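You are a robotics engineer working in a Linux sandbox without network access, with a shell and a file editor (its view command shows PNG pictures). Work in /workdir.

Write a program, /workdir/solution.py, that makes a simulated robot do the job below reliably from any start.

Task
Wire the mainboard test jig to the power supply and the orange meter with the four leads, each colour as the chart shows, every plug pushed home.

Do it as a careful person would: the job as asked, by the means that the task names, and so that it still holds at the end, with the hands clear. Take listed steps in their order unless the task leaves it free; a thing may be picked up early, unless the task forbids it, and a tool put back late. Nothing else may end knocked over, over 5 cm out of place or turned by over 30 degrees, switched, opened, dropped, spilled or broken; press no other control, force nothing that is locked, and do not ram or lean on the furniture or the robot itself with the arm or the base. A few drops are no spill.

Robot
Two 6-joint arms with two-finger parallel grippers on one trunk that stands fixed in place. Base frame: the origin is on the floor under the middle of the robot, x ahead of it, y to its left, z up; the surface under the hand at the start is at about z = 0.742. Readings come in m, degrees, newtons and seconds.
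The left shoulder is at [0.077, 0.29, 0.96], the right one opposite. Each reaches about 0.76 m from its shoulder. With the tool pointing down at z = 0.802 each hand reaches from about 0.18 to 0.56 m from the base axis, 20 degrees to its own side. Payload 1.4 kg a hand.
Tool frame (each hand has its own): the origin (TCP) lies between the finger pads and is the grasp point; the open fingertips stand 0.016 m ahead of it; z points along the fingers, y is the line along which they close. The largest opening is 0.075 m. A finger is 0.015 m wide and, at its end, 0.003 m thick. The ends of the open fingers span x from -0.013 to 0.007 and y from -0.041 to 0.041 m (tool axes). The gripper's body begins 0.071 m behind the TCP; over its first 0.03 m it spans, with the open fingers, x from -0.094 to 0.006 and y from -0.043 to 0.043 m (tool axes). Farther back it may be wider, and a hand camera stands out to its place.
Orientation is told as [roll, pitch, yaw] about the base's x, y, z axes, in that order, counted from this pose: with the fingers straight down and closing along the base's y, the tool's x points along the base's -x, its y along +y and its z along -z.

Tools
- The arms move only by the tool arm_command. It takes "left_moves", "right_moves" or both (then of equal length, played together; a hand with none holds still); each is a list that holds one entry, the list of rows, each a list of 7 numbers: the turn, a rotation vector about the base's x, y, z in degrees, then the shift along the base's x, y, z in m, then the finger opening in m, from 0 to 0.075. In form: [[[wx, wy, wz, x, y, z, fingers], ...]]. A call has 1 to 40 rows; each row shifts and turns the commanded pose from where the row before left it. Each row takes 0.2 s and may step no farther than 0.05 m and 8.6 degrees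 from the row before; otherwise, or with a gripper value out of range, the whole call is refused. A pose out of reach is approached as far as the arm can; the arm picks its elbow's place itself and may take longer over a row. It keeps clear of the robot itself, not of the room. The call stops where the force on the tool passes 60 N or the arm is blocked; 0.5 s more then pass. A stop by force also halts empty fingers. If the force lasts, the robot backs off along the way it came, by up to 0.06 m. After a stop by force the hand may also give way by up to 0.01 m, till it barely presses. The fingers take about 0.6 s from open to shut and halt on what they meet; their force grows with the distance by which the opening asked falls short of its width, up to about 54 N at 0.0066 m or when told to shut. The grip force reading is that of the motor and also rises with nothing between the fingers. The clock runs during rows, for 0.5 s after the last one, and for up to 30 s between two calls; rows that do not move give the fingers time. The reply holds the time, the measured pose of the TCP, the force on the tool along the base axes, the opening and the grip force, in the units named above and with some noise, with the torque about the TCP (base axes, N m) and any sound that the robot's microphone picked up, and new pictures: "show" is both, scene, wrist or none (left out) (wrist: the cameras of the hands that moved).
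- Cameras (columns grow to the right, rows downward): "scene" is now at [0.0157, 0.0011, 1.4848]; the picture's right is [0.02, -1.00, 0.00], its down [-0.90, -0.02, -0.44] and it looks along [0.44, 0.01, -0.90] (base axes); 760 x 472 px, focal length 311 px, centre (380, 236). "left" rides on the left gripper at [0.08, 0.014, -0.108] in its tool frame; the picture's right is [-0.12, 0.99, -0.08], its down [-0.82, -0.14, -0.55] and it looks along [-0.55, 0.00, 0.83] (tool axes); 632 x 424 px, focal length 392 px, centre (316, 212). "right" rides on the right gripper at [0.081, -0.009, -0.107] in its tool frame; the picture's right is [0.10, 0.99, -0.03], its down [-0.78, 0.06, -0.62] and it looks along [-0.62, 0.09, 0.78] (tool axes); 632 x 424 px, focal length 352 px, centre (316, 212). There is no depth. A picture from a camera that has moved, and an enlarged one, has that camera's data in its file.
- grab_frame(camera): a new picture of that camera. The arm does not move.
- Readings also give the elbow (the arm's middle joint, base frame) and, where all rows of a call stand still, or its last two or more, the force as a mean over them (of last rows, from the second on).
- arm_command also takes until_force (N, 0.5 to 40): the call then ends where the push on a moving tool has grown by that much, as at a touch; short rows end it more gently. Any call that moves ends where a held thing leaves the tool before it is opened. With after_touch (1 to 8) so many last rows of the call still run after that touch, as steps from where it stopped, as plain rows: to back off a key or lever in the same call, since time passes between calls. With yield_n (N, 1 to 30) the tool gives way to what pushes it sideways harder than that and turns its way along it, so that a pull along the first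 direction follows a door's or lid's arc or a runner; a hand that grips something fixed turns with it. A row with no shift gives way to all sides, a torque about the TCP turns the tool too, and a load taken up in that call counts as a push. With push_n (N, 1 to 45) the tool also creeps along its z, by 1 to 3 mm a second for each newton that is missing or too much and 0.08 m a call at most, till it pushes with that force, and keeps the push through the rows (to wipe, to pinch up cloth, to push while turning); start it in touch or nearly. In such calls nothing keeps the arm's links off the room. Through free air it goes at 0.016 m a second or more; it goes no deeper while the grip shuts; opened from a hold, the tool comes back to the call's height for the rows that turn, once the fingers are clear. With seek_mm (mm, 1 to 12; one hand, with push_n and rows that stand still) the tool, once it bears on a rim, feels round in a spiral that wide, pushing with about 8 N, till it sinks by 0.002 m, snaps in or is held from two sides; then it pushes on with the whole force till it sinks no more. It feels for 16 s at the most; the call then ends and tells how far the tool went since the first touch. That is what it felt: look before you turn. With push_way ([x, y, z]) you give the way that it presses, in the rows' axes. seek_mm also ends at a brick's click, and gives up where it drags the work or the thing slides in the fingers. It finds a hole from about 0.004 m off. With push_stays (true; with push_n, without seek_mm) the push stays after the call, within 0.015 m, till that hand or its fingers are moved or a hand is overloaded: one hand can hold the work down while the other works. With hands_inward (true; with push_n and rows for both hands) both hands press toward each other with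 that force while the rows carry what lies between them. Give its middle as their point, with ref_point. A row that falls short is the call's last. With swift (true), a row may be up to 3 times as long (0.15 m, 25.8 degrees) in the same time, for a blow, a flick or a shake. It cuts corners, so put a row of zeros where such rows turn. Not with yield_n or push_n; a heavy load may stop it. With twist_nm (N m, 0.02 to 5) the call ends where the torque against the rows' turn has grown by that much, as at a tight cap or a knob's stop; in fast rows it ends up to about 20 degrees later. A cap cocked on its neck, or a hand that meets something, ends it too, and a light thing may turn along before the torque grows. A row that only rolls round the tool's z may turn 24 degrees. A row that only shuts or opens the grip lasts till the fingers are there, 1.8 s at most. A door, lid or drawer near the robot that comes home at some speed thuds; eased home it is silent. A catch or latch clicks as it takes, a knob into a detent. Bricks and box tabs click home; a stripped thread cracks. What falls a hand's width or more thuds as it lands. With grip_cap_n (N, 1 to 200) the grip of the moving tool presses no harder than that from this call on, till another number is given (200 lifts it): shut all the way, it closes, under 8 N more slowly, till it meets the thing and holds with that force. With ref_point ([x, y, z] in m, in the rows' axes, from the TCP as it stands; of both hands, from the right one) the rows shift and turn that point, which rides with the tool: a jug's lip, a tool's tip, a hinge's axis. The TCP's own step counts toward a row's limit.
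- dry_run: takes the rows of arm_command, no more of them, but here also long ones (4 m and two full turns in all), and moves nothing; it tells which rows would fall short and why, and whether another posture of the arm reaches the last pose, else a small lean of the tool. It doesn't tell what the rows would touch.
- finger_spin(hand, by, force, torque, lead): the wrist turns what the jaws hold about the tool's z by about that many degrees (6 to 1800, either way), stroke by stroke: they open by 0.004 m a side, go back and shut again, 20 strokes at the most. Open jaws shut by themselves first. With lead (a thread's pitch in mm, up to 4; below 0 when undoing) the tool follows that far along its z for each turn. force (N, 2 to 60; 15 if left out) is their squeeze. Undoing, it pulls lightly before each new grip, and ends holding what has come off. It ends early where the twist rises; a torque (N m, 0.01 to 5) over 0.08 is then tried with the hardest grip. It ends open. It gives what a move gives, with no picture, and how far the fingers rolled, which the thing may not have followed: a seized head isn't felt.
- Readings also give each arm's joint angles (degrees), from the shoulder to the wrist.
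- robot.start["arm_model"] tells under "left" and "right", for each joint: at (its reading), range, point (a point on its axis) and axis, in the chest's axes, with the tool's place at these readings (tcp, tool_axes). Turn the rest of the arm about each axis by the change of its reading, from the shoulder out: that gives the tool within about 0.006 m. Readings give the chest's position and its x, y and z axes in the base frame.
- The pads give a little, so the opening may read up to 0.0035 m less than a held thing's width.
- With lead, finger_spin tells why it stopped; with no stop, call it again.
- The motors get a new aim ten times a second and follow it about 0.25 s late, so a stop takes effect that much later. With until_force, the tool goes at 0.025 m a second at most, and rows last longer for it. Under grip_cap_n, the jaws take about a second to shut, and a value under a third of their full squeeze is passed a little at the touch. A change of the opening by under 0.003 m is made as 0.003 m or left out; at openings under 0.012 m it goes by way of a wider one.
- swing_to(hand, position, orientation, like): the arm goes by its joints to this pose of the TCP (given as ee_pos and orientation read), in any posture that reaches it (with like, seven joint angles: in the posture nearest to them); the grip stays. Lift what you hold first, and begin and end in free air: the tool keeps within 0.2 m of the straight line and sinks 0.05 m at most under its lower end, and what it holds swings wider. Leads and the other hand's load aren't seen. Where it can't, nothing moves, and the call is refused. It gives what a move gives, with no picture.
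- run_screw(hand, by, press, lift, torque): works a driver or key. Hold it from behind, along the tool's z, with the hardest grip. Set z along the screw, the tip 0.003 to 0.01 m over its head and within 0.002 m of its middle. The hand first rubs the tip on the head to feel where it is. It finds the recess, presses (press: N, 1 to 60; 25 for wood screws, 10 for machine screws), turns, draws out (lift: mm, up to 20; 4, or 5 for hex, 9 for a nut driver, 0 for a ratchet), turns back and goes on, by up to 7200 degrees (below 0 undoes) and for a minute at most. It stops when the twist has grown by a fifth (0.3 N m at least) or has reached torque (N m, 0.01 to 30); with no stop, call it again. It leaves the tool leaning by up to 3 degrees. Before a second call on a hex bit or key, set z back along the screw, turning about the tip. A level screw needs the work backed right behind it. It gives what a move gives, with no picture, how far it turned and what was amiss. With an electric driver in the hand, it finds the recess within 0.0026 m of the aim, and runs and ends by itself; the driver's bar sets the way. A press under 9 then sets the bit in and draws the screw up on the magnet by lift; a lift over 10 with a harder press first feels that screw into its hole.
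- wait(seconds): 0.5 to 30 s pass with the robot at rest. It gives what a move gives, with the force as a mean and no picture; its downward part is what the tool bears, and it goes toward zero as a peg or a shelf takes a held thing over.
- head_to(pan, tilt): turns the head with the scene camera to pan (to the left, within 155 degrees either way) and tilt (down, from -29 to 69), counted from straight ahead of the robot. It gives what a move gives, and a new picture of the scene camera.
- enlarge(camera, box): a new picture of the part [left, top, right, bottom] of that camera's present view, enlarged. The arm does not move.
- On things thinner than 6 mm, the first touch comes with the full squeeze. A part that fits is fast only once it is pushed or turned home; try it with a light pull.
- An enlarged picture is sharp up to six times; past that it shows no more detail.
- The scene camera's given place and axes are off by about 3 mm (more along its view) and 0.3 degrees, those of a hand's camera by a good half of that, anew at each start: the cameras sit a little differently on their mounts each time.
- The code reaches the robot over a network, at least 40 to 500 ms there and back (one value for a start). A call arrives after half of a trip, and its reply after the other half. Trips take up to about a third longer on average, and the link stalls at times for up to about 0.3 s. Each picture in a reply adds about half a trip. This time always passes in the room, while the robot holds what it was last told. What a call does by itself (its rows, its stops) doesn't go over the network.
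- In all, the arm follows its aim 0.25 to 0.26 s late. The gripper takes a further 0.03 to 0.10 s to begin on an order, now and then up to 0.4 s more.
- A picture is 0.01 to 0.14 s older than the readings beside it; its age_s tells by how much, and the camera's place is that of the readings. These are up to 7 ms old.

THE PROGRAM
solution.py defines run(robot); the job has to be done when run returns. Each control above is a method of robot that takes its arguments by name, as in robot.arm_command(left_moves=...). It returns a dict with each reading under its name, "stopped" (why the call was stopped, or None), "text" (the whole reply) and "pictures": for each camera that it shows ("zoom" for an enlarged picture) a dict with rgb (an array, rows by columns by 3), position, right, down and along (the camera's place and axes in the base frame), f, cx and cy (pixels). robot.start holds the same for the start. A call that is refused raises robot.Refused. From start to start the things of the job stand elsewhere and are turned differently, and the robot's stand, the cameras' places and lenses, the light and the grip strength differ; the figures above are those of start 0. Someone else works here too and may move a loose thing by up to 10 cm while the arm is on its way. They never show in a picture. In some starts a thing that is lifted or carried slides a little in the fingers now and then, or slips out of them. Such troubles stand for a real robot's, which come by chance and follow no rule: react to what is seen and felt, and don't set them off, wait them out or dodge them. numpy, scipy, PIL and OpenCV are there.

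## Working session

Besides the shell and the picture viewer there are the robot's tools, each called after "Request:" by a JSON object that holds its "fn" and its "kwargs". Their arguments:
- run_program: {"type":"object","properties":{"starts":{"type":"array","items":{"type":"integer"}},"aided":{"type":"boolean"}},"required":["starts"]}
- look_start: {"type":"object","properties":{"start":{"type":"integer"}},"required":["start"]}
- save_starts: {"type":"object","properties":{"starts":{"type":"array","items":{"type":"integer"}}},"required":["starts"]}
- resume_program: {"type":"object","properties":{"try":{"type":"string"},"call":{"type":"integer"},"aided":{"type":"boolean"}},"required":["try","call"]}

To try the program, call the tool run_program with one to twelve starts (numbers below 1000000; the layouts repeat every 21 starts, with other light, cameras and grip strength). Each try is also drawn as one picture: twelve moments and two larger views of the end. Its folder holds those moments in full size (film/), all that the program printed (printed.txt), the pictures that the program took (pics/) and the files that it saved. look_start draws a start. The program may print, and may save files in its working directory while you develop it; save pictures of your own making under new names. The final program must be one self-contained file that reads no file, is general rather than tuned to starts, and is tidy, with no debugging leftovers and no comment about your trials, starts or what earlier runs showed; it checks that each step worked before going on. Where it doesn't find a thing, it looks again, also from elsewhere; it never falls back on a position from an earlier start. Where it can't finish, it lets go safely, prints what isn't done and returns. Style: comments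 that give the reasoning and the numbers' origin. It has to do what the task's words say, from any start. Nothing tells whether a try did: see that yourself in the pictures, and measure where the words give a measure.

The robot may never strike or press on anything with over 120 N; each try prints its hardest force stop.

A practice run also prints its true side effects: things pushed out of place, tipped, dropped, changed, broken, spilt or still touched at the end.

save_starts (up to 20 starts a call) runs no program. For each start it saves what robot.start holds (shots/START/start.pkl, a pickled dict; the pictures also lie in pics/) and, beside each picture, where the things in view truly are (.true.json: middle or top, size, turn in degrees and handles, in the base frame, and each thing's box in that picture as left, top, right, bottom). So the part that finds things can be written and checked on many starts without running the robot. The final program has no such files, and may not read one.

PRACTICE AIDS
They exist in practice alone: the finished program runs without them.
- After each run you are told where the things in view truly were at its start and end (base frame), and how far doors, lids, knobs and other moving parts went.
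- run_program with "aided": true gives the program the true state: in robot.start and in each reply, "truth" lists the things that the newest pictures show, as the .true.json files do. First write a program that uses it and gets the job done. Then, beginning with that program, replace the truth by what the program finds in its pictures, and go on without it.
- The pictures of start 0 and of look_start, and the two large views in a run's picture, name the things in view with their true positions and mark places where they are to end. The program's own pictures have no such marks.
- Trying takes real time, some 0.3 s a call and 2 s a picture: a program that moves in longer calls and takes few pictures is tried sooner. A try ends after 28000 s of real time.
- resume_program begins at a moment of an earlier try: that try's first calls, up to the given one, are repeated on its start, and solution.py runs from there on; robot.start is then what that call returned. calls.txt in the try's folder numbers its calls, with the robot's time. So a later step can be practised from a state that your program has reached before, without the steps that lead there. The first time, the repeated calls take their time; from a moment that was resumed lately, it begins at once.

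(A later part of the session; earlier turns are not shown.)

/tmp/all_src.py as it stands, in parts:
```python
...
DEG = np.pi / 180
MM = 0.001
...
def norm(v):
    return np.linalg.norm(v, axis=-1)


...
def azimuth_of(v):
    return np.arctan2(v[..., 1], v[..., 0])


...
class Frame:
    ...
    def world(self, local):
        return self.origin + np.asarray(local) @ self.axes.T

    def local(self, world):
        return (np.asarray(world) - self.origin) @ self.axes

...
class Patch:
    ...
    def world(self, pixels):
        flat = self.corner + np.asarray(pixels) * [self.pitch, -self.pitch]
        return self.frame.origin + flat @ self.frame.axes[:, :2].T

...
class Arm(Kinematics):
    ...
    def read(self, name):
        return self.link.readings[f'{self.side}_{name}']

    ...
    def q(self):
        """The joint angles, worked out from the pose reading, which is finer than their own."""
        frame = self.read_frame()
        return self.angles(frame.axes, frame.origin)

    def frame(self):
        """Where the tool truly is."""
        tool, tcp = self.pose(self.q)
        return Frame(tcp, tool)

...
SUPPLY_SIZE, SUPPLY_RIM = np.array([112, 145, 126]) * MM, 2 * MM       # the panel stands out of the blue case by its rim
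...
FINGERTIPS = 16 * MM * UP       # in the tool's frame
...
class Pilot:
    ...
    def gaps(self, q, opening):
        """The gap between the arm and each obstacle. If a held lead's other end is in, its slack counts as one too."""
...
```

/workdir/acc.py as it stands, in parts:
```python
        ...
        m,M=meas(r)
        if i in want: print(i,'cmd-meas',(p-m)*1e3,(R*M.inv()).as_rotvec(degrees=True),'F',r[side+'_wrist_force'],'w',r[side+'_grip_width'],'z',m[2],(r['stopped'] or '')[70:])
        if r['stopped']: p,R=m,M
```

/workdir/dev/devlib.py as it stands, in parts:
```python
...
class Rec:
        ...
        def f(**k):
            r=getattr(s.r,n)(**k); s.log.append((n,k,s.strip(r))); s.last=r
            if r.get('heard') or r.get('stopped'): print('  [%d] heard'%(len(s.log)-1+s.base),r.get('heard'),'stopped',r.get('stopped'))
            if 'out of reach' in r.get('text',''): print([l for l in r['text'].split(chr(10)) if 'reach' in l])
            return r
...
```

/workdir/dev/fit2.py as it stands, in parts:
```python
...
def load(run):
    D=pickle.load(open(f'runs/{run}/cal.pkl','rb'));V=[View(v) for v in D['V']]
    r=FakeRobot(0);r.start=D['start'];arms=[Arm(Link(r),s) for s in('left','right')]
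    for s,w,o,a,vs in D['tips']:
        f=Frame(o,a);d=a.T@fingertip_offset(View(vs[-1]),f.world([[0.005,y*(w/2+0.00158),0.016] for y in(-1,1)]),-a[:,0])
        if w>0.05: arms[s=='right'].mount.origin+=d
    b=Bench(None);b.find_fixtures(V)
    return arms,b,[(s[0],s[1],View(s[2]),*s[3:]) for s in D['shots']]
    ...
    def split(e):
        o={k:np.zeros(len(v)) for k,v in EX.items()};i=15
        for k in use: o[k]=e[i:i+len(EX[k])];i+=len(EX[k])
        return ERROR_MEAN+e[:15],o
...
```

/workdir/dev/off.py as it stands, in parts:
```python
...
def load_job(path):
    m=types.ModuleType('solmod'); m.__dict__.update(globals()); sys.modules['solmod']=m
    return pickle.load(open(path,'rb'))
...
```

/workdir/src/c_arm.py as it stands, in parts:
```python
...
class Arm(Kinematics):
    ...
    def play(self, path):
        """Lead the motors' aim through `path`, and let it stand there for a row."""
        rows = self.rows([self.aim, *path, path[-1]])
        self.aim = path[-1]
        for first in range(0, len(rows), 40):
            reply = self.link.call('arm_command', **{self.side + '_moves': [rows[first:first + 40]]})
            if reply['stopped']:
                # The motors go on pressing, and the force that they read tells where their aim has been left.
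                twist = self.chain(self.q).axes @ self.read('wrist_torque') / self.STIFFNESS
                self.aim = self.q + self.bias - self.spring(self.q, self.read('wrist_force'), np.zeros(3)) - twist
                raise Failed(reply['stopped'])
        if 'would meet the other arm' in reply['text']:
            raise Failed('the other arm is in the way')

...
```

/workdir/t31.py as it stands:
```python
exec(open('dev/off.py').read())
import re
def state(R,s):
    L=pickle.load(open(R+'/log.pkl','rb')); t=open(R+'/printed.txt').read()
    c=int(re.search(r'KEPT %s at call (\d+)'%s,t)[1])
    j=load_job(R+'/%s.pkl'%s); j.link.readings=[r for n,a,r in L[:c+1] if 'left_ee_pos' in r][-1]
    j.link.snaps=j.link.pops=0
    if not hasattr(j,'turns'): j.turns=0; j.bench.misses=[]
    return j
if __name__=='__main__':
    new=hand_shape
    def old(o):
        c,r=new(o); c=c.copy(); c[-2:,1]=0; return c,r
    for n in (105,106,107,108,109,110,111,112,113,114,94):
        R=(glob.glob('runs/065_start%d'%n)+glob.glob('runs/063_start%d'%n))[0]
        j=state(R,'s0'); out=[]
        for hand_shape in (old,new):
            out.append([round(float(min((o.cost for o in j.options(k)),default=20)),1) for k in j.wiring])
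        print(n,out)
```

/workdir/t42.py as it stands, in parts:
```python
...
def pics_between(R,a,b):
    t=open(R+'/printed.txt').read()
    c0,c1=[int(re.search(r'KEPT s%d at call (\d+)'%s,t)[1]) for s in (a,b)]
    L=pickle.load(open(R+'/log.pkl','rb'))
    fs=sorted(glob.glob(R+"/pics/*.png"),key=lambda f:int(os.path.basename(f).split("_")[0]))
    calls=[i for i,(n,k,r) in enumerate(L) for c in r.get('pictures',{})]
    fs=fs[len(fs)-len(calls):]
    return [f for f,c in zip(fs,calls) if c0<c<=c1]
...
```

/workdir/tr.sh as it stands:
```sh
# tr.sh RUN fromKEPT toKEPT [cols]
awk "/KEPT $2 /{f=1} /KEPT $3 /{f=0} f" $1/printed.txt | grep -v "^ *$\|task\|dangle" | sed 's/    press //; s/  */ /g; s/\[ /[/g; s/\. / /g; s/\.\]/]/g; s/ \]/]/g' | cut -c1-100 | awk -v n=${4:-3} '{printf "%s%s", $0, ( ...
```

```bash
cd /workdir && cat > t43.py <<'E'
import re,glob,sys,numpy as np
np.set_printoptions(precision=1,suppress=True,linewidth=200)
def segs(runs):
  for R in sorted(sum([glob.glob('runs/%s_*'%r) for r in runs],[])):
    t=open(R+'/printed.txt').read()
    for seg in re.split(r'KEPT ',t):
        m=re.search(r'(?:\n|^)(supply \S+) (red|black|blue|yellow) \[.*?\] \(\'(\w+)\'.*array\(\[(.*?),',seg)
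        g=re.search(r'grip (\S+)',seg)
        if m and g and 'rolls' in seg: yield R[5:],seg[:3],m,float(g[1])*1e3,seg
drops=[]
for R,s,m,w,seg in segs(sys.argv[1:]):
    parts=seg.split('rolls')
    P=lambda p:np.array([[float(x) for x in re.findall(r'-?\d+\.?\d*',l)] for l in p.split('\n') if l.startswith('    press')])
    out=[]
    for a,p in zip(parts,parts[1:]):
        Q=P(p); n=np.argmax(Q[:,3]==1.5) if len(Q) else 0
        if n==0: out.append('stop'); continue
        out.append('in %.0f>%.0f side %.0f drop %.0f>%.0f F%.0f n%d%s%s'%(Q[0,0],Q[n-1,5],Q[n-1,6]-Q[0,1],Q[0,2],Q[n-1,7],Q[n-1,3],n,' SNAP'*('snap' in p),' B'*('brace True' in p)))
    if len(out)>1 or 'SNAP' not in out[0] or w>13: print(R,s,m[1],m[3],m[4],'%.1f'%w,' | '.join(out))
    else: drops.append((Q[n-1,7]-Q[0,2],Q[n-1,5]-Q[0,0],Q[n-1,3]))
print(np.sort(np.array(drops),0).T)
E
python3 t43.py 062 063 065 066
```

```text
062_start72     supply - right -0.64 10.2 in 10>29 side 0 drop -1>1 F5 n6 B | in 29>46 side 1 drop 2>3 F7 n8 SNAP
063_start72 s7  supply + right -0.77 13.8 in 8>26 side 3 drop 2>4 F5 n6 B | in 27>44 side 2 drop 4>3 F13 n9 SNAP
063_start84 s7  supply + right -0.87 10.5 in 7>32 side 7 drop 5>4 F8 n6 B | stop | in 36>42 side 6 drop 9>9 F5 n1 B | stop
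063_start84 s10 supply - right -0.64 10.5 in 11>26 side 0 drop -2>3 F6 n5 B | in 26>31 side 0 drop 3>4 F5 n2 SNAP
063_start89 s5  supply + left -0.64 10.2 in 5>5 side -1 drop 5>4 F8 n3 | in 9>9 side -0 drop 9>8 F8 n3 | in 7>9 side -0 drop 9>9 F7 n3 | in 4>6 side -2 drop 8>9 F8 n4 | in 2>2 side -1 drop 8>8 F8 n3
063_start89 s6  supply + left -0.64 10.2 stop
063_start92 s9  supply - left 0.96 10.8 in 4>15 side 1 drop -0>0 F7 n5 | in 14>16 side 1 drop -0>-0 F6 n2 SNAP
063_start92 s12 supply + left 0.96 10.7 in 12>36 side -6 drop 5>11 F27 n14 | in 33>42 side -4 drop 8>10 F21 n8 SNAP
065_start105 s8  supply - right 0.96 14.8 in 7>12 side 5 drop 0>4 F6 n3
065_start108 s6  supply - left -0.64 15.0 in 9>20 side 1 drop 1>2 F6 n4 SNAP
065_start112 s6  supply + right -0.64 11.1 in 8>16 side 4 drop -4>5 F10 n7 B | in 16>23 side 2 drop 4>0 F14 n6 SNAP
065_start112 s7  supply - right -0.64 11.1 in 7>23 side 3 drop -0>8 F10 n10 B | in 24>31 side 3 drop 3>-1 F14 n7 SNAP
065_start113 s14 supply + right -0.77 10.7 in 5>19 side 13 drop 1>11 F16 n12 B | in 22>30 side 5 drop 6>-3 F23 n8 SNAP
065_start89 s5  supply + left -0.64 10.2 in 10>11 side -1 drop -5>-2 F4 n3 | in 11>11 side -1 drop -3>-2 F8 n3
065_start89 s6  supply + left -0.64 10.2 in 7>8 side -1 drop -2>-2 F7 n3 | in 7>17 side -2 drop -2>-1 F9 n6 SNAP
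065_start89 s7  supply - left -0.64 10.2 in 6>7 side 2 drop -3>-3 F7 n3 | in 7>18 side 1 drop -2>-2 F6 n5 SNAP
066_start11 s8  supply + left -0.64 13.7 in 5>12 side -3 drop 1>11 F20 n10 | in 12>14 side -2 drop 11>20 F14 n6 | in 14>36 side -2 drop 21>26 F20 n16 | in 21>45 side -2 drop 20>24 F14 n15 | in 48>55 side -2 drop 19>20 F5 n3
066_start11 s9  supply + left -0.64 14.1 in 8>23 side 0 drop 1>10 F13 n11 | in 24>29 side -3 drop 8>20 F15 n8 | in 31>49 side 1 drop 16>20 F9 n10 | in 24>48 side -1 drop 17>18 F5 n9 | in 50>57 side -2 drop 16>17 F6 n4
066_start13 s6  supply + left -0.64 14.4 in 8>19 side -8 drop 1>10 F28 n13 SNAP
066_start15 s8  supply - left -0.64 10.8 in 6>4 side 8 drop -2>1 F8 n3
066_start16 s7  supply - left -0.64 10.4 in 6>8 side 4 drop -5>-3 F6 n3 | in 4>7 side 2 drop -4>-2 F6 n3 | in 5>6 side 2 drop -4>-1 F8 n3
066_start16 s8  supply - left -0.64 14.5 in 6>18 side 4 drop -1>0 F16 n10 SNAP
[[-1.7 -1.3 -1.2 -1.2 -1.1 -0.9 -0.9 -0.8 -0.8 -0.7 -0.7 -0.6 -0.6 -0.6 -0.5 -0.5 -0.4 -0.4 -0.4 -0.4 -0.3 -0.3 -0.3 -0.3 -0.3 -0.1 -0.1  0.1  0.2  0.4  0.5  0.8  0.8  0.9  0.9  0.9  0.9  1.4  1.4
   1.5  1.6  1.6  1.8  1.8  1.9  2.2  2.3  2.6  2.7  3.1  3.2  3.4  3.7  4.   4.2]
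 [ 8.7  8.8  8.8  9.4  9.7  9.7  9.8  9.9  9.9 10.2 10.4 10.5 10.5 10.6 10.7 10.8 11.1 11.1 11.3 11.3 11.4 11.4 11.4 11.5 11.6 11.6 11.6 11.7 11.7 11.8 12.  12.  12.  12.  12.2 12.2 12.2 12.2 12.2
  12.3 12.3 12.4 12.4 12.8 12.9 12.9 13.  13.1 13.3 13.6 13.6 13.7 13.8 14.  19.9]
 [ 5.   5.   5.   5.   5.   5.   5.   5.   5.   5.   5.   5.   5.   5.   5.   5.1  5.1  5.2  5.3  5.4  5.4  5.4  5.5  5.7  5.8  5.8  5.8  5.9  6.   6.   6.1  6.2  6.2  6.3  6.7  6.9  6.9  7.1  7.2
   7.2  7.3  7.5  7.5  8.1  8.4  8.8  9.1  9.1  9.5  9.7 10.9 11.  12.  14.7 19. ]]
```

```bash
cd /workdir && cat > t44.py <<'E'
exec(open('/workdir/dev/off.py').read())
for R in sys.argv[1:]:
    n=len(glob.glob(R+'/s*.pkl')); last=None; out=[]
    for k in range(n):
        j=load_job(R+'/s%d.pkl'%k); f=j.supply_at_first; s=j.bench.supply; m=SUPPLY_SIZE*[0,.5,0]
        v=np.r_[(f.local(s.world(m))-m)[:2]/MM,azimuth_of(s.axes[:,0]@f.axes)/DEG]
        if last is None or norm(v-last)>4: out.append('s%d %s'%(k,v.round().astype(int))); last=v
    print(R[5:],out[1:])
E
python3 t44.py runs/066_start11 runs/066_start113 runs/066_start134 runs/066_start13 runs/066_start15 runs/066_start16 runs/065_start112 runs/065_start92 runs/065_start113 runs/063_start84 runs/063_start72 runs/063_start92; grep -n -B3 -A6 "turning supply" runs/066_start113/printed.txt | cut -c1-250 | grep -v task | head -50
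```

```text
066_start11 ['s9 [-12  32   9]', 's10 [-25  61  16]']
066_start113 ['s10 [10 -7  8]', 's11 [ 21 -11  18]', 's14 [18 -4 18]']
066_start134 ['s6 [10  0  1]', 's7 [16 -4  7]', 's8 [23 -7 12]']
066_start13 []
066_start15 []
066_start16 ['s8 [ 1 -6  3]']
065_start112 ['s8 [ 1  7 -2]']
065_start92 ['s10 [15 -3  7]', 's11 [35 -4 16]']
065_start113 ['s8 [ 6 -4  6]', 's13 [ 8 -7  8]', 's15 [3 1 8]']
063_start84 ['s8 [-2 25  5]', 's11 [-6 29  1]']
063_start72 ['s8 [ 6 15 -1]']
063_start92 ['s8 [18 -1  3]', 's9 [34 -6 13]', 's13 [25  3 15]']
200-    press [14.3  0.2  0.9] 15.5 0 [18.4  0.5 -0.8] [-17.  -3.  -8.]
201-    press [14.9  0.5  3.4] 1.5 0 [14.7  0.4  1.6] [-5. -1. -9.]
202-KEPT s9 at call 508 t 0 cpu 98
203:turning supply 14.0
204-  [514] heard None stopped stopped in row 8 (left hand): the force on the tool passed its limit at 60 N (the readings are from after the stop); the commanded pose is now the measured one
205-supply -: stopped in row 8 (left hand): the force on the tool passed its limit at 60 N (the readings are from after the stop); the commanded pose is now the measured one.
206-KEPT s10 at call 524 t 0 cpu 106
207:turning supply 8.0
208-KEPT s11 at call 540 t 0 cpu 114
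211-supply + red [-0.18 -0.14] ('right', 0.0, array([-0.64,  0.  ,  0.77]))
212-  touch -4 [-0.1 -0.3 -1.9] [-0.7, -3.8, 4.4]
213-  grip 0.0107 [-0.1  0.1 -1.6] [-1.5, -2.3, 2.1]
```

```bash
cd /workdir && cat > t45.py <<'E'
s=open('t31.py').read(); exec(s[:s.index("if __name__")])
for R,k in (('runs/066_start113',9),('runs/066_start113',10),('runs/066_start134',5),('runs/066_start134',6),('runs/066_start134',7)):
    j=state(R,'s%d'%k); L=pickle.load(open(R+'/log.pkl','rb')); t=open(R+'/printed.txt').read()
    c0,c1=[int(re.search(r'KEPT s%d at call (\d+)'%x,t)[1]) for x in (k,k+1)]
    S=j.bench.supply; print(R,k,'supply az',azimuth_of(S.axes[:,0])/DEG,S.origin)
    for c in range(c0+1,c1):
        n,a,r=L[c]
        if n!='arm_command': continue
        side=[x for x in a if 'moves' in x][0][:-6]; p=j.pilots[side=='right']; rows=np.array(a[side+'_moves'][0])
        j.link.readings=r; f=p.arm.frame(); q=p.arm.q
        g=p.gaps(q[None],0)[:,0]
        print(c,side,len(rows),'tip',(S.local(f.world(FINGERTIPS))/MM).round(),'z',(f.axes[:,2]@S.axes).round(2),'x',(f.axes[:,0]@S.axes).round(2),'F',(np.array(r[side+'_wrist_force'])@S.axes).round(),'q',np.degrees(q).round(),'gap',g.argmin(),round(g.min()/MM),(r['stopped'] or '')[:20])
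E
python3 t45.py
```

```text
runs/066_start113 9 supply az -44.13145140156119 [0.2643 0.4037 0.7545]
509 left 29 tip [-74.  11. 135.] z [ 0.54 -0.17 -0.82] x [ 0.21 -0.92  0.33] F [ 1. -2.  0.] q [65. 23. 94. 85. 26.  6.] gap 6 20 
510 left 5 tip [-75.  13. 101.] z [ 0.55 -0.16 -0.82] x [ 0.2  -0.93  0.32] F [ 0. -1.  1.] q [65. 27. 97. 78. 26.  7.] gap 6 16 
511 left 2 tip [-75.  12.  75.] z [ 0.55 -0.17 -0.82] x [ 0.19 -0.93  0.32] F [ 1. -3.  1.] q [65. 31. 99. 73. 26.  8.] gap 6 16 
512 left 2 tip [-76.  12.  61.] z [ 0.55 -0.17 -0.82] x [ 0.19 -0.93  0.32] F [ 1. -3.  0.] q [ 66.  33. 100.  70.  26.   8.] gap 6 16 
513 left 2 tip [-76.  12.  53.] z [ 0.55 -0.17 -0.82] x [ 0.19 -0.93  0.32] F [ 0. -0.  1.] q [ 66.  34. 100.  69.  26.   8.] gap 6 17 
514 left 12 tip [-51.  -0.  31.] z [ 0.39 -0.23 -0.89] x [ 0.13 -0.95  0.3 ] F [-0.  0. -1.] q [ 56.  31. 106.  60.  19.   2.] gap 6 -20 stopped in row 8 (le
515 left 2 tip [-55.  -1.  30.] z [ 0.37 -0.23 -0.9 ] x [ 0.13 -0.95  0.29] F [-2. -3. -1.] q [ 56.  31. 106.  60.  18.   2.] gap 6 -19 
516 left 25 tip [ 91. -57. 488.] z [ 0.65  0.57 -0.51] x [-0.37 -0.35 -0.86] F [-2.  0. -3.] q [  3. -27.  59.  87.   5.   1.] gap 19 26 
runs/066_start113 10 supply az -36.180583265891194 [0.2744 0.3854 0.7545]
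525 left 37 tip [-73.  13. 148.] z [ 0.48 -0.4  -0.78] x [ 0.58 -0.52  0.63] F [ 1. -3.  1.] q [ 65.  25.  95.  92.  22. -31.] gap 6 27 
526 left 7 tip [-75.  11. 102.] z [ 0.48 -0.42 -0.77] x [ 0.59 -0.5   0.64] F [ 1. -2.  1.] q [ 66.  31.  98.  84.  22. -31.] gap 6 14 
527 left 2 tip [-75.  11.  74.] z [ 0.48 -0.42 -0.77] x [ 0.59 -0.5   0.64] F [ 2. -1.  1.] q [ 66.  36.  99.  78.  21. -31.] gap 6 14 
528 left 2 tip [-76.  12.  61.] z [ 0.48 -0.42 -0.77] x [ 0.58 -0.51  0.64] F [ 0. -0.  1.] q [ 66.  38.  99.  76.  21. -31.] gap 6 15 
529 left 2 tip [-75.  12.  52.] z [ 0.48 -0.41 -0.78] x [ 0.58 -0.51  0.63] F [0. 0. 1.] q [ 66.  39. 100.  74.  21. -31.] gap 6 14 
530 left 12 tip [-43.  13.  95.] z [ 0.46 -0.41 -0.79] x [ 0.59 -0.52  0.62] F [-2.  3. -3.] q [ 59.  30. 100.  79.  24. -37.] gap 6 -16 
531 left 2 tip [-50.   3.  96.] z [ 0.42 -0.45 -0.79] x [ 0.59 -0.52  0.61] F [-6. -0. -1.] q [ 59.  30. 100.  81.  21. -37.] gap 6 -8 
532 left 24 tip [ 67. -57. 488.] z [ 0.72  0.43 -0.54] x [-0.44 -0.31 -0.84] F [-0.  1.  3.] q [  6. -24.  56.  90.   9.   3.] gap 19 15 
runs/066_start134 5 supply az -44.03154745576493 [0.2683 0.4079 0.7497]
411 left 36 tip [-75.  13. 137.] z [ 0.58 -0.36 -0.73] x [ 0.03 -0.89  0.46] F [ 1. -2.  0.] q [63. 35. 83. 97. 25. 14.] gap 6 21 
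412 left 5 tip [-73.  11. 101.] z [ 0.57 -0.38 -0.72] x [ 0.02 -0.88  0.48] F [ 1. -2.  1.] q [63. 40. 85. 92. 25. 14.] gap 6 15 
413 left 2 tip [-75.  12.  76.] z [ 0.57 -0.38 -0.73] x [ 0.02 -0.88  0.48] F [ 1. -1.  2.] q [63. 43. 86. 87. 25. 14.] gap 6 17 
414 left 2 tip [-76.  13.  61.] z [ 0.57 -0.38 -0.73] x [ 0.02 -0.88  0.48] F [ 1. -1.  1.] q [63. 45. 86. 85. 25. 14.] gap 6 18 
415 left 2 tip [-76.  12.  53.] z [ 0.57 -0.38 -0.73] x [ 0.02 -0.88  0.48] F [-0.  0.  1.] q [63. 46. 86. 84. 25. 14.] gap 6 17 
416 left 12 tip [-52.   3.  29.] z [ 0.36 -0.44 -0.82] x [ 0.02 -0.88  0.48] F [-3. -1.  1.] q [53. 44. 92. 74. 17.  4.] gap 6 -24 stopped in row 9 (le
417 left 2 tip [-61.   1.  27.] z [ 0.33 -0.44 -0.83] x [ 0.01 -0.88  0.47] F [-4. -1.  1.] q [54. 44. 92. 74. 15.  5.] gap 6 -20 
418 left 37 tip [100. -62. 488.] z [ 0.67  0.54 -0.51] x [-0.37 -0.35 -0.86] F [ 0.  0. -3.] q [  3. -26.  59.  87.   7.   0.] gap 19 25 
runs/066_start134 6 supply az -43.16424277097192 [0.2769 0.4004 0.7497]
427 left 27 tip [-75.  10. 143.] z [ 0.54 -0.24 -0.81] x [ 0.31 -0.83  0.46] F [ 2. -2.  0.] q [64. 25. 92. 89. 25. -4.] gap 6 26 
428 left 7 tip [-75.  12. 101.] z [ 0.54 -0.24 -0.81] x [ 0.31 -0.83  0.46] F [ 0. -0. -0.] q [64. 30. 95. 80. 25. -4.] gap 6 15 
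429 left 2 tip [-76.  12.  77.] z [ 0.54 -0.24 -0.8 ] x [ 0.32 -0.83  0.46] F [ 0. -2.  1.] q [64. 33. 97. 76. 25. -4.] gap 6 16 
430 left 2 tip [-75.  13.  61.] z [ 0.54 -0.24 -0.8 ] x [ 0.32 -0.83  0.46] F [ 0. -0.  2.] q [64. 36. 97. 73. 25. -5.] gap 6 16 
431 left 2 tip [-75.  12.  51.] z [ 0.55 -0.25 -0.8 ] x [ 0.32 -0.82  0.47] F [ 1. -2.  2.] q [64. 38. 97. 71. 26. -4.] gap 6 15 
432 left 12 tip [-52.  14.  88.] z [ 0.48 -0.24 -0.84] x [ 0.3  -0.86  0.42] F [-4. -0. -4.] q [58. 28. 99. 74. 24. -9.] gap 6 -8 
433 left 2 tip [-60.   8.  86.] z [ 0.44 -0.26 -0.86] x [ 0.3  -0.86  0.42] F [-8. -2. -4.] q [58. 28. 99. 75. 22. -8.] gap 6 0 
434 left 25 tip [ 94. -63. 496.] z [ 0.69  0.49 -0.54] x [-0.38 -0.39 -0.84] F [-1.  1.  2.] q [  4. -21.  52.  92.   9.  -1.] gap 19 16 
runs/066_start134 7 supply az -37.02012557232679 [0.2836 0.3881 0.7497]
443 left 33 tip [-76.  12. 138.] z [ 0.5  -0.21 -0.84] x [ 0.44 -0.77  0.46] F [ 1. -3.  0.] q [ 65.  17. 102.  80.  26. -19.] gap 6 23 
444 left 6 tip [-76.  12. 101.] z [ 0.51 -0.22 -0.83] x [ 0.45 -0.76  0.47] F [ 0. -1.  1.] q [ 65.  22. 105.  73.  26. -19.] gap 6 16 
445 left 2 tip [-75.  11.  76.] z [ 0.51 -0.21 -0.83] x [ 0.45 -0.76  0.47] F [ 0. -0.  1.] q [ 65.  26. 108.  67.  26. -19.] gap 6 15 
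446 left 2 tip [-75.  13.  61.] z [ 0.51 -0.21 -0.83] x [ 0.45 -0.76  0.47] F [1. 0. 1.] q [ 65.  28. 108.  64.  26. -19.] gap 6 15 
447 left 2 tip [-75.  12.  52.] z [ 0.51 -0.21 -0.83] x [ 0.45 -0.76  0.47] F [0. 0. 2.] q [ 66.  30. 109.  62.  26. -19.] gap 6 15 
448 left 12 tip [-50.  13.  89.] z [ 0.45 -0.21 -0.87] x [ 0.45 -0.79  0.42] F [-3.  1. -3.] q [ 58.  21. 109.  67.  25. -26.] gap 6 -10 
449 left 2 tip [-59.   5.  87.] z [ 0.4  -0.24 -0.88] x [ 0.45 -0.79  0.42] F [-9. -1. -5.] q [ 58.  21. 109.  68.  21. -25.] gap 6 -2 
450 left 23 tip [ 71. -60. 494.] z [ 0.73  0.4  -0.55] x [-0.44 -0.34 -0.83] F [-0.  1. -3.] q [  7. -20.  51.  93.  12.   2.] gap 19 10 
451 left 7 tip [ 52. -66. 488.] z [ 0.69  0.51 -0.51] x [-0.43 -0.28 -0.86] F [0. 2. 3.] q [ -0. -27.  59.  89.  -0.   1.] gap 19 37 
```

```bash
cd /workdir && bash tr.sh runs/065_start112 s6 s7 3 | tail -8; bash tr.sh runs/065_start113 s14 s15 3 | tail -10;  bash tr.sh runs/066_start13 s6 s7 3 | tail -7; bash tr.sh runs/066_start15 s8 s9 3 | tail -14 | cut -c1-330
```

```text
[5.2 0.1 -3] 2.5 0 [6.7 -0.5 -4.6] [-2 0 -0] || [5.2 0.1 -1.6] 2.5 0 [7.6 -0.6 -4.1] [-3 1 -1] ||  rolls -20.0 20.0
[7.6 -0.6 -4.1] 5 4 [9.3 1 -3.4] [-3 -2 -4] || [9.3 -0.3 -3.1] 5.4 4.4 [10 1.6 -2.2] [-11 -2 -10] || [10 0.1 -1.8] 4.6 3.4 [10.2 1.7 -1.9] [-6 -2 -7]
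[10.2 0.2 -1.5] 7.9 6.3 [10.9 2.5 0] [-10 -3 -12] || [10.9 0.7 0.5] 9 7.1 [13.9 2.6 1.8] [-7 -5 -7] || [13.9 1.2 2.2] 9.2 7.3 [15.4 2.9 3.6] [-11 -4 -12]
[15.4 1.7 3.9] 10 8 [16.2 3.6 5.3] [-13 -5 -14] || [16 2.4 5.6] 1.5 0 [16.2 0.5 3.8] [-9 -0 -8] ||  gap 0.05451882355954891 -0.7087960444540399 [1 57 43 52 36 -91] [-0.0174 0.0918 0.1281]
 brace True ||  rolls -20.0 20.0 || [16.4 0.5 4] 5 2 [16.7 1.4 4] [-10 -1 -7]
[16.7 0.6 4.2] 5.1 0.9 [16.9 1.4 3.1] [-6 -3 -4] || [16.9 0.3 3.4] 7.8 2 [17.5 1.9 2.8] [-8 -2 -5] || [17.5 0.3 3.3] 9.6 2 [18.3 2.5 2.6] [-11 -3 -6]
[18.3 0.3 3.2] 11.6 2 [19.1 2.7 2.1] [-12 -2 -6] ||  [509] heard snap stopped None || [19.1 0.2 2.9] 14.1 2 [23.2 2.2 0.3] [-6 -3 0]
[20.5 1.9 3.5] 1.5 0 [20.4 0.4 3.5] [-0 -2 -2] || 
[2 -2.4 2.6] 2.5 0 [4.1 -0 0.3] [-4 -1 -1] || [2 -2.4 4] 2.5 0 [5 -1 0.9] [1 0 -1] ||  rolls -10.0 22.0
[5 -1 0.9] 5 4 [8.5 2 0.4] [4 -4 -3] || [8.5 0.3 2.1] 5 4 [11.4 0.9 1.5] [2 -3 -2] || [11.4 0.3 2.1] 5 4 [14.4 1.5 1.4] [-0 -4 -2]
[14.4 0.5 2.3] 5 4 [17 1.7 1.4] [-9 -4 -3] || [17 0.6 2.5] 5 4.8 [19 1.2 2.4] [2 -5 -4] || [19 0.8 2.7] 5.2 5.7 [21 1.4 3.2] [2 -6 -5]
[21 1.4 3.3] 5.4 6.7 [20.5 2.3 4.7] [-8 -6 -7] || [20.5 2.5 4.5] 6.7 8.4 [20.7 2.8 5.3] [-5 -8 -9] || [20.7 3.1 5] 8.3 10.4 [20.8 3.6 6] [-2 -10 -13]
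[20.8 3.8 5.8] 10.4 13 [20.8 5.4 6.4] [-6 -12 -14] || [20.8 4.9 6.9] 13 16.2 [20.2 7.4 8.1] [-8 -14 -17] || [20.2 6.7 8.8] 16.2 20.3 [19.3 11.8 10.7] [-9 -18 -20]
[18 4 11.8] 1.5 0 [22.1 -4.3 5.5] [5 -2 -3] ||  gap 0.06617828933368397 -0.9913431140791084 [48 5 105 71 6 -87] [-0.0294 0.0649 0.1242] ||  brace True
 rolls -4.0 6.0 || [22.4 -3.9 5.7] 5 2 [23.8 -0 3.9] [-11 -3 -5] || [23.8 -2.9 6.7] 5.7 1.6 [24.3 -0.6 3.3] [3 -3 -2]
[24.3 -3.5 6.1] 7.6 2 [24.7 0.3 3.6] [-9 -2 -4] || [24.7 -3 6.7] 9.5 2 [25.3 0.2 2.7] [-10 -3 -2] || [25.3 -3.4 6.2] 11.9 2 [26 0.8 1.5] [-10 -2 -1]
[26 -3.7 5.9] 14.8 2 [27.2 -0.1 0.1] [-1 -2 0] || [27.2 -4.9 4.7] 18.2 2 [28.1 0.7 -1.1] [-2 -3 1] ||  [708] heard snap stopped None
[28.1 -5.1 4.5] 22.8 2 [29.8 0.9 -3.1] [-5 -3 3] || [22.8 0.2 2.8] 1.5 0 [25.2 -1.7 3] [-6 0 2] || 
[4.7 0.3 1.2] 2.5 0 [5.3 -0.1 -0.9] [-4 -1 -2] || [4.7 0.3 2.6] 2.5 0 [5.8 0.4 -0.6] [-3 -2 -1] || [4.7 0.3 4] 2.5 0 [6.8 0.5 0.7] [-1 -1 -2]
[4.7 0.1 5.4] 2.5 0 [7.5 0.3 0.8] [-3 -1 -3] ||  rolls -20.0 20.0 || [7.5 0.3 0.8] 5 4 [8.5 -0.8 0.8] [-1 1 -0]
[8.5 0.3 1] 5.8 4.6 [9.4 -0.8 0.5] [-3 0 -2] || [9.4 0.4 0.7] 6.7 5.4 [9.6 -0.9 0.6] [-3 0 -0] || [9.6 0.3 0.8] 8.3 6.6 [10.5 -1.3 1] [-6 0 -4]
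[10.5 0.2 1.3] 9.6 7.7 [12 -1.3 1.4] [-9 0 -6] || [12 0.2 1.7] 10.6 8.4 [13.3 -2.1 1.6] [-8 -0 -9] || [13.3 0.1 2.1] 11.9 9.5 [14 -2.8 1.4] [-14 0 -14]
[14 0.1 2] 14 11.2 [14.8 -2.7 2] [-13 -1 -16] || [14.8 -0 2.6] 16.5 13.2 [15.7 -3.4 2] [-16 -0 -17] || [15.7 -0.1 2.7] 19.1 15.3 [17.1 -4.2 2.3] [-21 0 -21]
[17.1 -0.2 3.2] 21.3 17.1 [18.4 -4.6 2.6] [-25 -0 -25] || [18.4 -0.2 3.5] 23.9 22.7 [18.2 -5.9 6.5] [-23 1 -31] ||  [508] heard snap stopped None
[18.2 -1.1 7.5] 28.4 27 [18.6 -7.9 10.2] [-29 2 -38] || [19.3 -4.8 9.4] 1.5 0 [20.7 -1.6 1.5] [-13 -3 -19] || 
[-24 -0.5 9.3] 0 0 [-22 -4.8 13] [2 -1 1] || [-4 2.2 -10] 0 0 [-4.7 3.2 -9.9] [-0 -0 1] || [-2 2.2 -10] 0 0 [-2.9 4.1 -10.5] [1 -2 2]
[0 2.2 -10] 0 0 [-1.7 5 -10.3] [-2 1 0] || [2 2.2 -10] 0 0 [0.6 3.6 -11.4] [-1 2 -2] || [4 2.2 -10] 0 0 [1.9 3.4 -11.9] [-2 1 -0]
[6 2.2 -10] 0 0 [3.8 3.5 -12.4] [-3 2 -1] || [8 2.2 -10] 0 0 [4.1 3.4 -10.3] [-3 2 -3] || [4.1 2.2 -10] 2.5 0 [4.1 3.2 -11.5] [-1 -1 1]
[4.1 2.2 -10] 2.5 0 [4.1 3.2 -11.5] [-0 -2 -0] || [4.1 2.2 -8.6] 2.5 0 [4.1 3.2 -11.3] [-1 -1 -0] || [4.1 2.2 -7.2] 2.5 0 [3.9 3.1 -10.6] [-3 4 -2]
[4.1 2 -5.8] 2.5 0 [4 3.1 -9.2] [-4 2 -2] || [4.1 1.7 -4.4] 2.5 0 [4.1 3.3 -8.2] [-4 2 -3] || [4.1 1.4 -3] 2.5 0 [3.9 3 -5.9] [-3 1 -2]
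[4.1 1 -1.6] 2.5 0 [4.2 2.7 -4.3] [-2 2 -2] || [4.1 0.8 -0.2] 2.5 0 [4.3 2.5 -3.7] [-1 3 -2] || [4.1 0.8 1.2] 2.5 0 [5.2 1.6 -2.8] [-2 3 -1]
[4.1 0.9 2.6] 2.5 0 [5.7 1.6 -2.3] [-1 2 -1] || [4.1 1 4] 2.5 0 [6.3 1.9 -2] [-2 2 -3] ||  rolls -20.0 20.0
[6.3 1.9 -2] 5 4 [6 3.1 -2.6] [0 -3 3] || [6 1.8 -2.4] 6.2 5 [5.6 3.6 -2.8] [0 -4 3] || [5.6 1.8 -2.5] 7.8 6.2 [4.4 9.6 1.3] [-0 -3 2]
[4.3 9.1 1.4] 1.5 0 [3.9 10.6 0.4] [1 -1 3] || [-24 10.6 0.4] 0 0 [-26 11.8 1.1] [2 -1 3] || [-4 2.2 -2.6] 0 0 [-5.2 3.8 -1.5] [-2 2 -1]
[-2 2.2 -2.6] 0 0 [-3 3.6 -1.7] [-1 1 -1] || [0 2.2 -2.6] 0 0 [-1.2 2 -2.4] [-2 1 -2] || [2 2.2 -2.6] 0 0 [0.8 2.3 -2.1] [-2 2 -1]
[4 2.2 -2.6] 0 0 [3 2.8 -2.1] [-1 2 -2] || [6 2.2 -2.6] 0 0 [5.2 3.1 -2.1] [-2 2 -1] || [8 2.2 -2.6] 0 0 [6.5 2.3 -1.9] [-1 -1 -2]
[10 2.2 -2.6] 0 0 [8.2 2.8 -1.7] [-4 2 -4] || [12 2.2 -2.6] 0 0 [9.5 2.7 -1.7] [-5 2 -3] || [14 2.2 -2.6] 0 0 [12.3 2.9 -1.7] [-4 2 -4]
[-24 2.2 -2.6] 0 0 [-23.7 2.7 -1.3] [2 -2 2] || supply -: the pin did not meet the panel where it should, so the plug or the panel has shifted. ||  touch 2 [0.7 0.9 1.6] [-0.4, -1.1, 2.0]
```

```bash
cd /workdir && python3 t44.py runs/063_start* runs/065_start* runs/066_start* 2>&1 | grep -v "\[\]" | cut -c1-200; cp -r src old/src_066
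```

```text
063_start72 ['s8 [ 6 15 -1]']
063_start84 ['s8 [-2 25  5]', 's11 [-6 29  1]']
063_start89 ['s6 [-1 -5 -2]']
063_start92 ['s8 [18 -1  3]', 's9 [34 -6 13]', 's13 [25  3 15]']
065_start105 ['s9 [ 3 -4  4]']
065_start112 ['s8 [ 1  7 -2]']
065_start113 ['s8 [ 6 -4  6]', 's13 [ 8 -7  8]', 's15 [3 1 8]']
065_start114 ['s7 [1 4 2]']
065_start92 ['s10 [15 -3  7]', 's11 [35 -4 16]']
066_start11 ['s9 [-12  32   9]', 's10 [-25  61  16]']
066_start113 ['s10 [10 -7  8]', 's11 [ 21 -11  18]', 's14 [18 -4 18]']
066_start134 ['s6 [10  0  1]', 's7 [16 -4  7]', 's8 [23 -7 12]']
066_start16 ['s8 [ 1 -6  3]']
```

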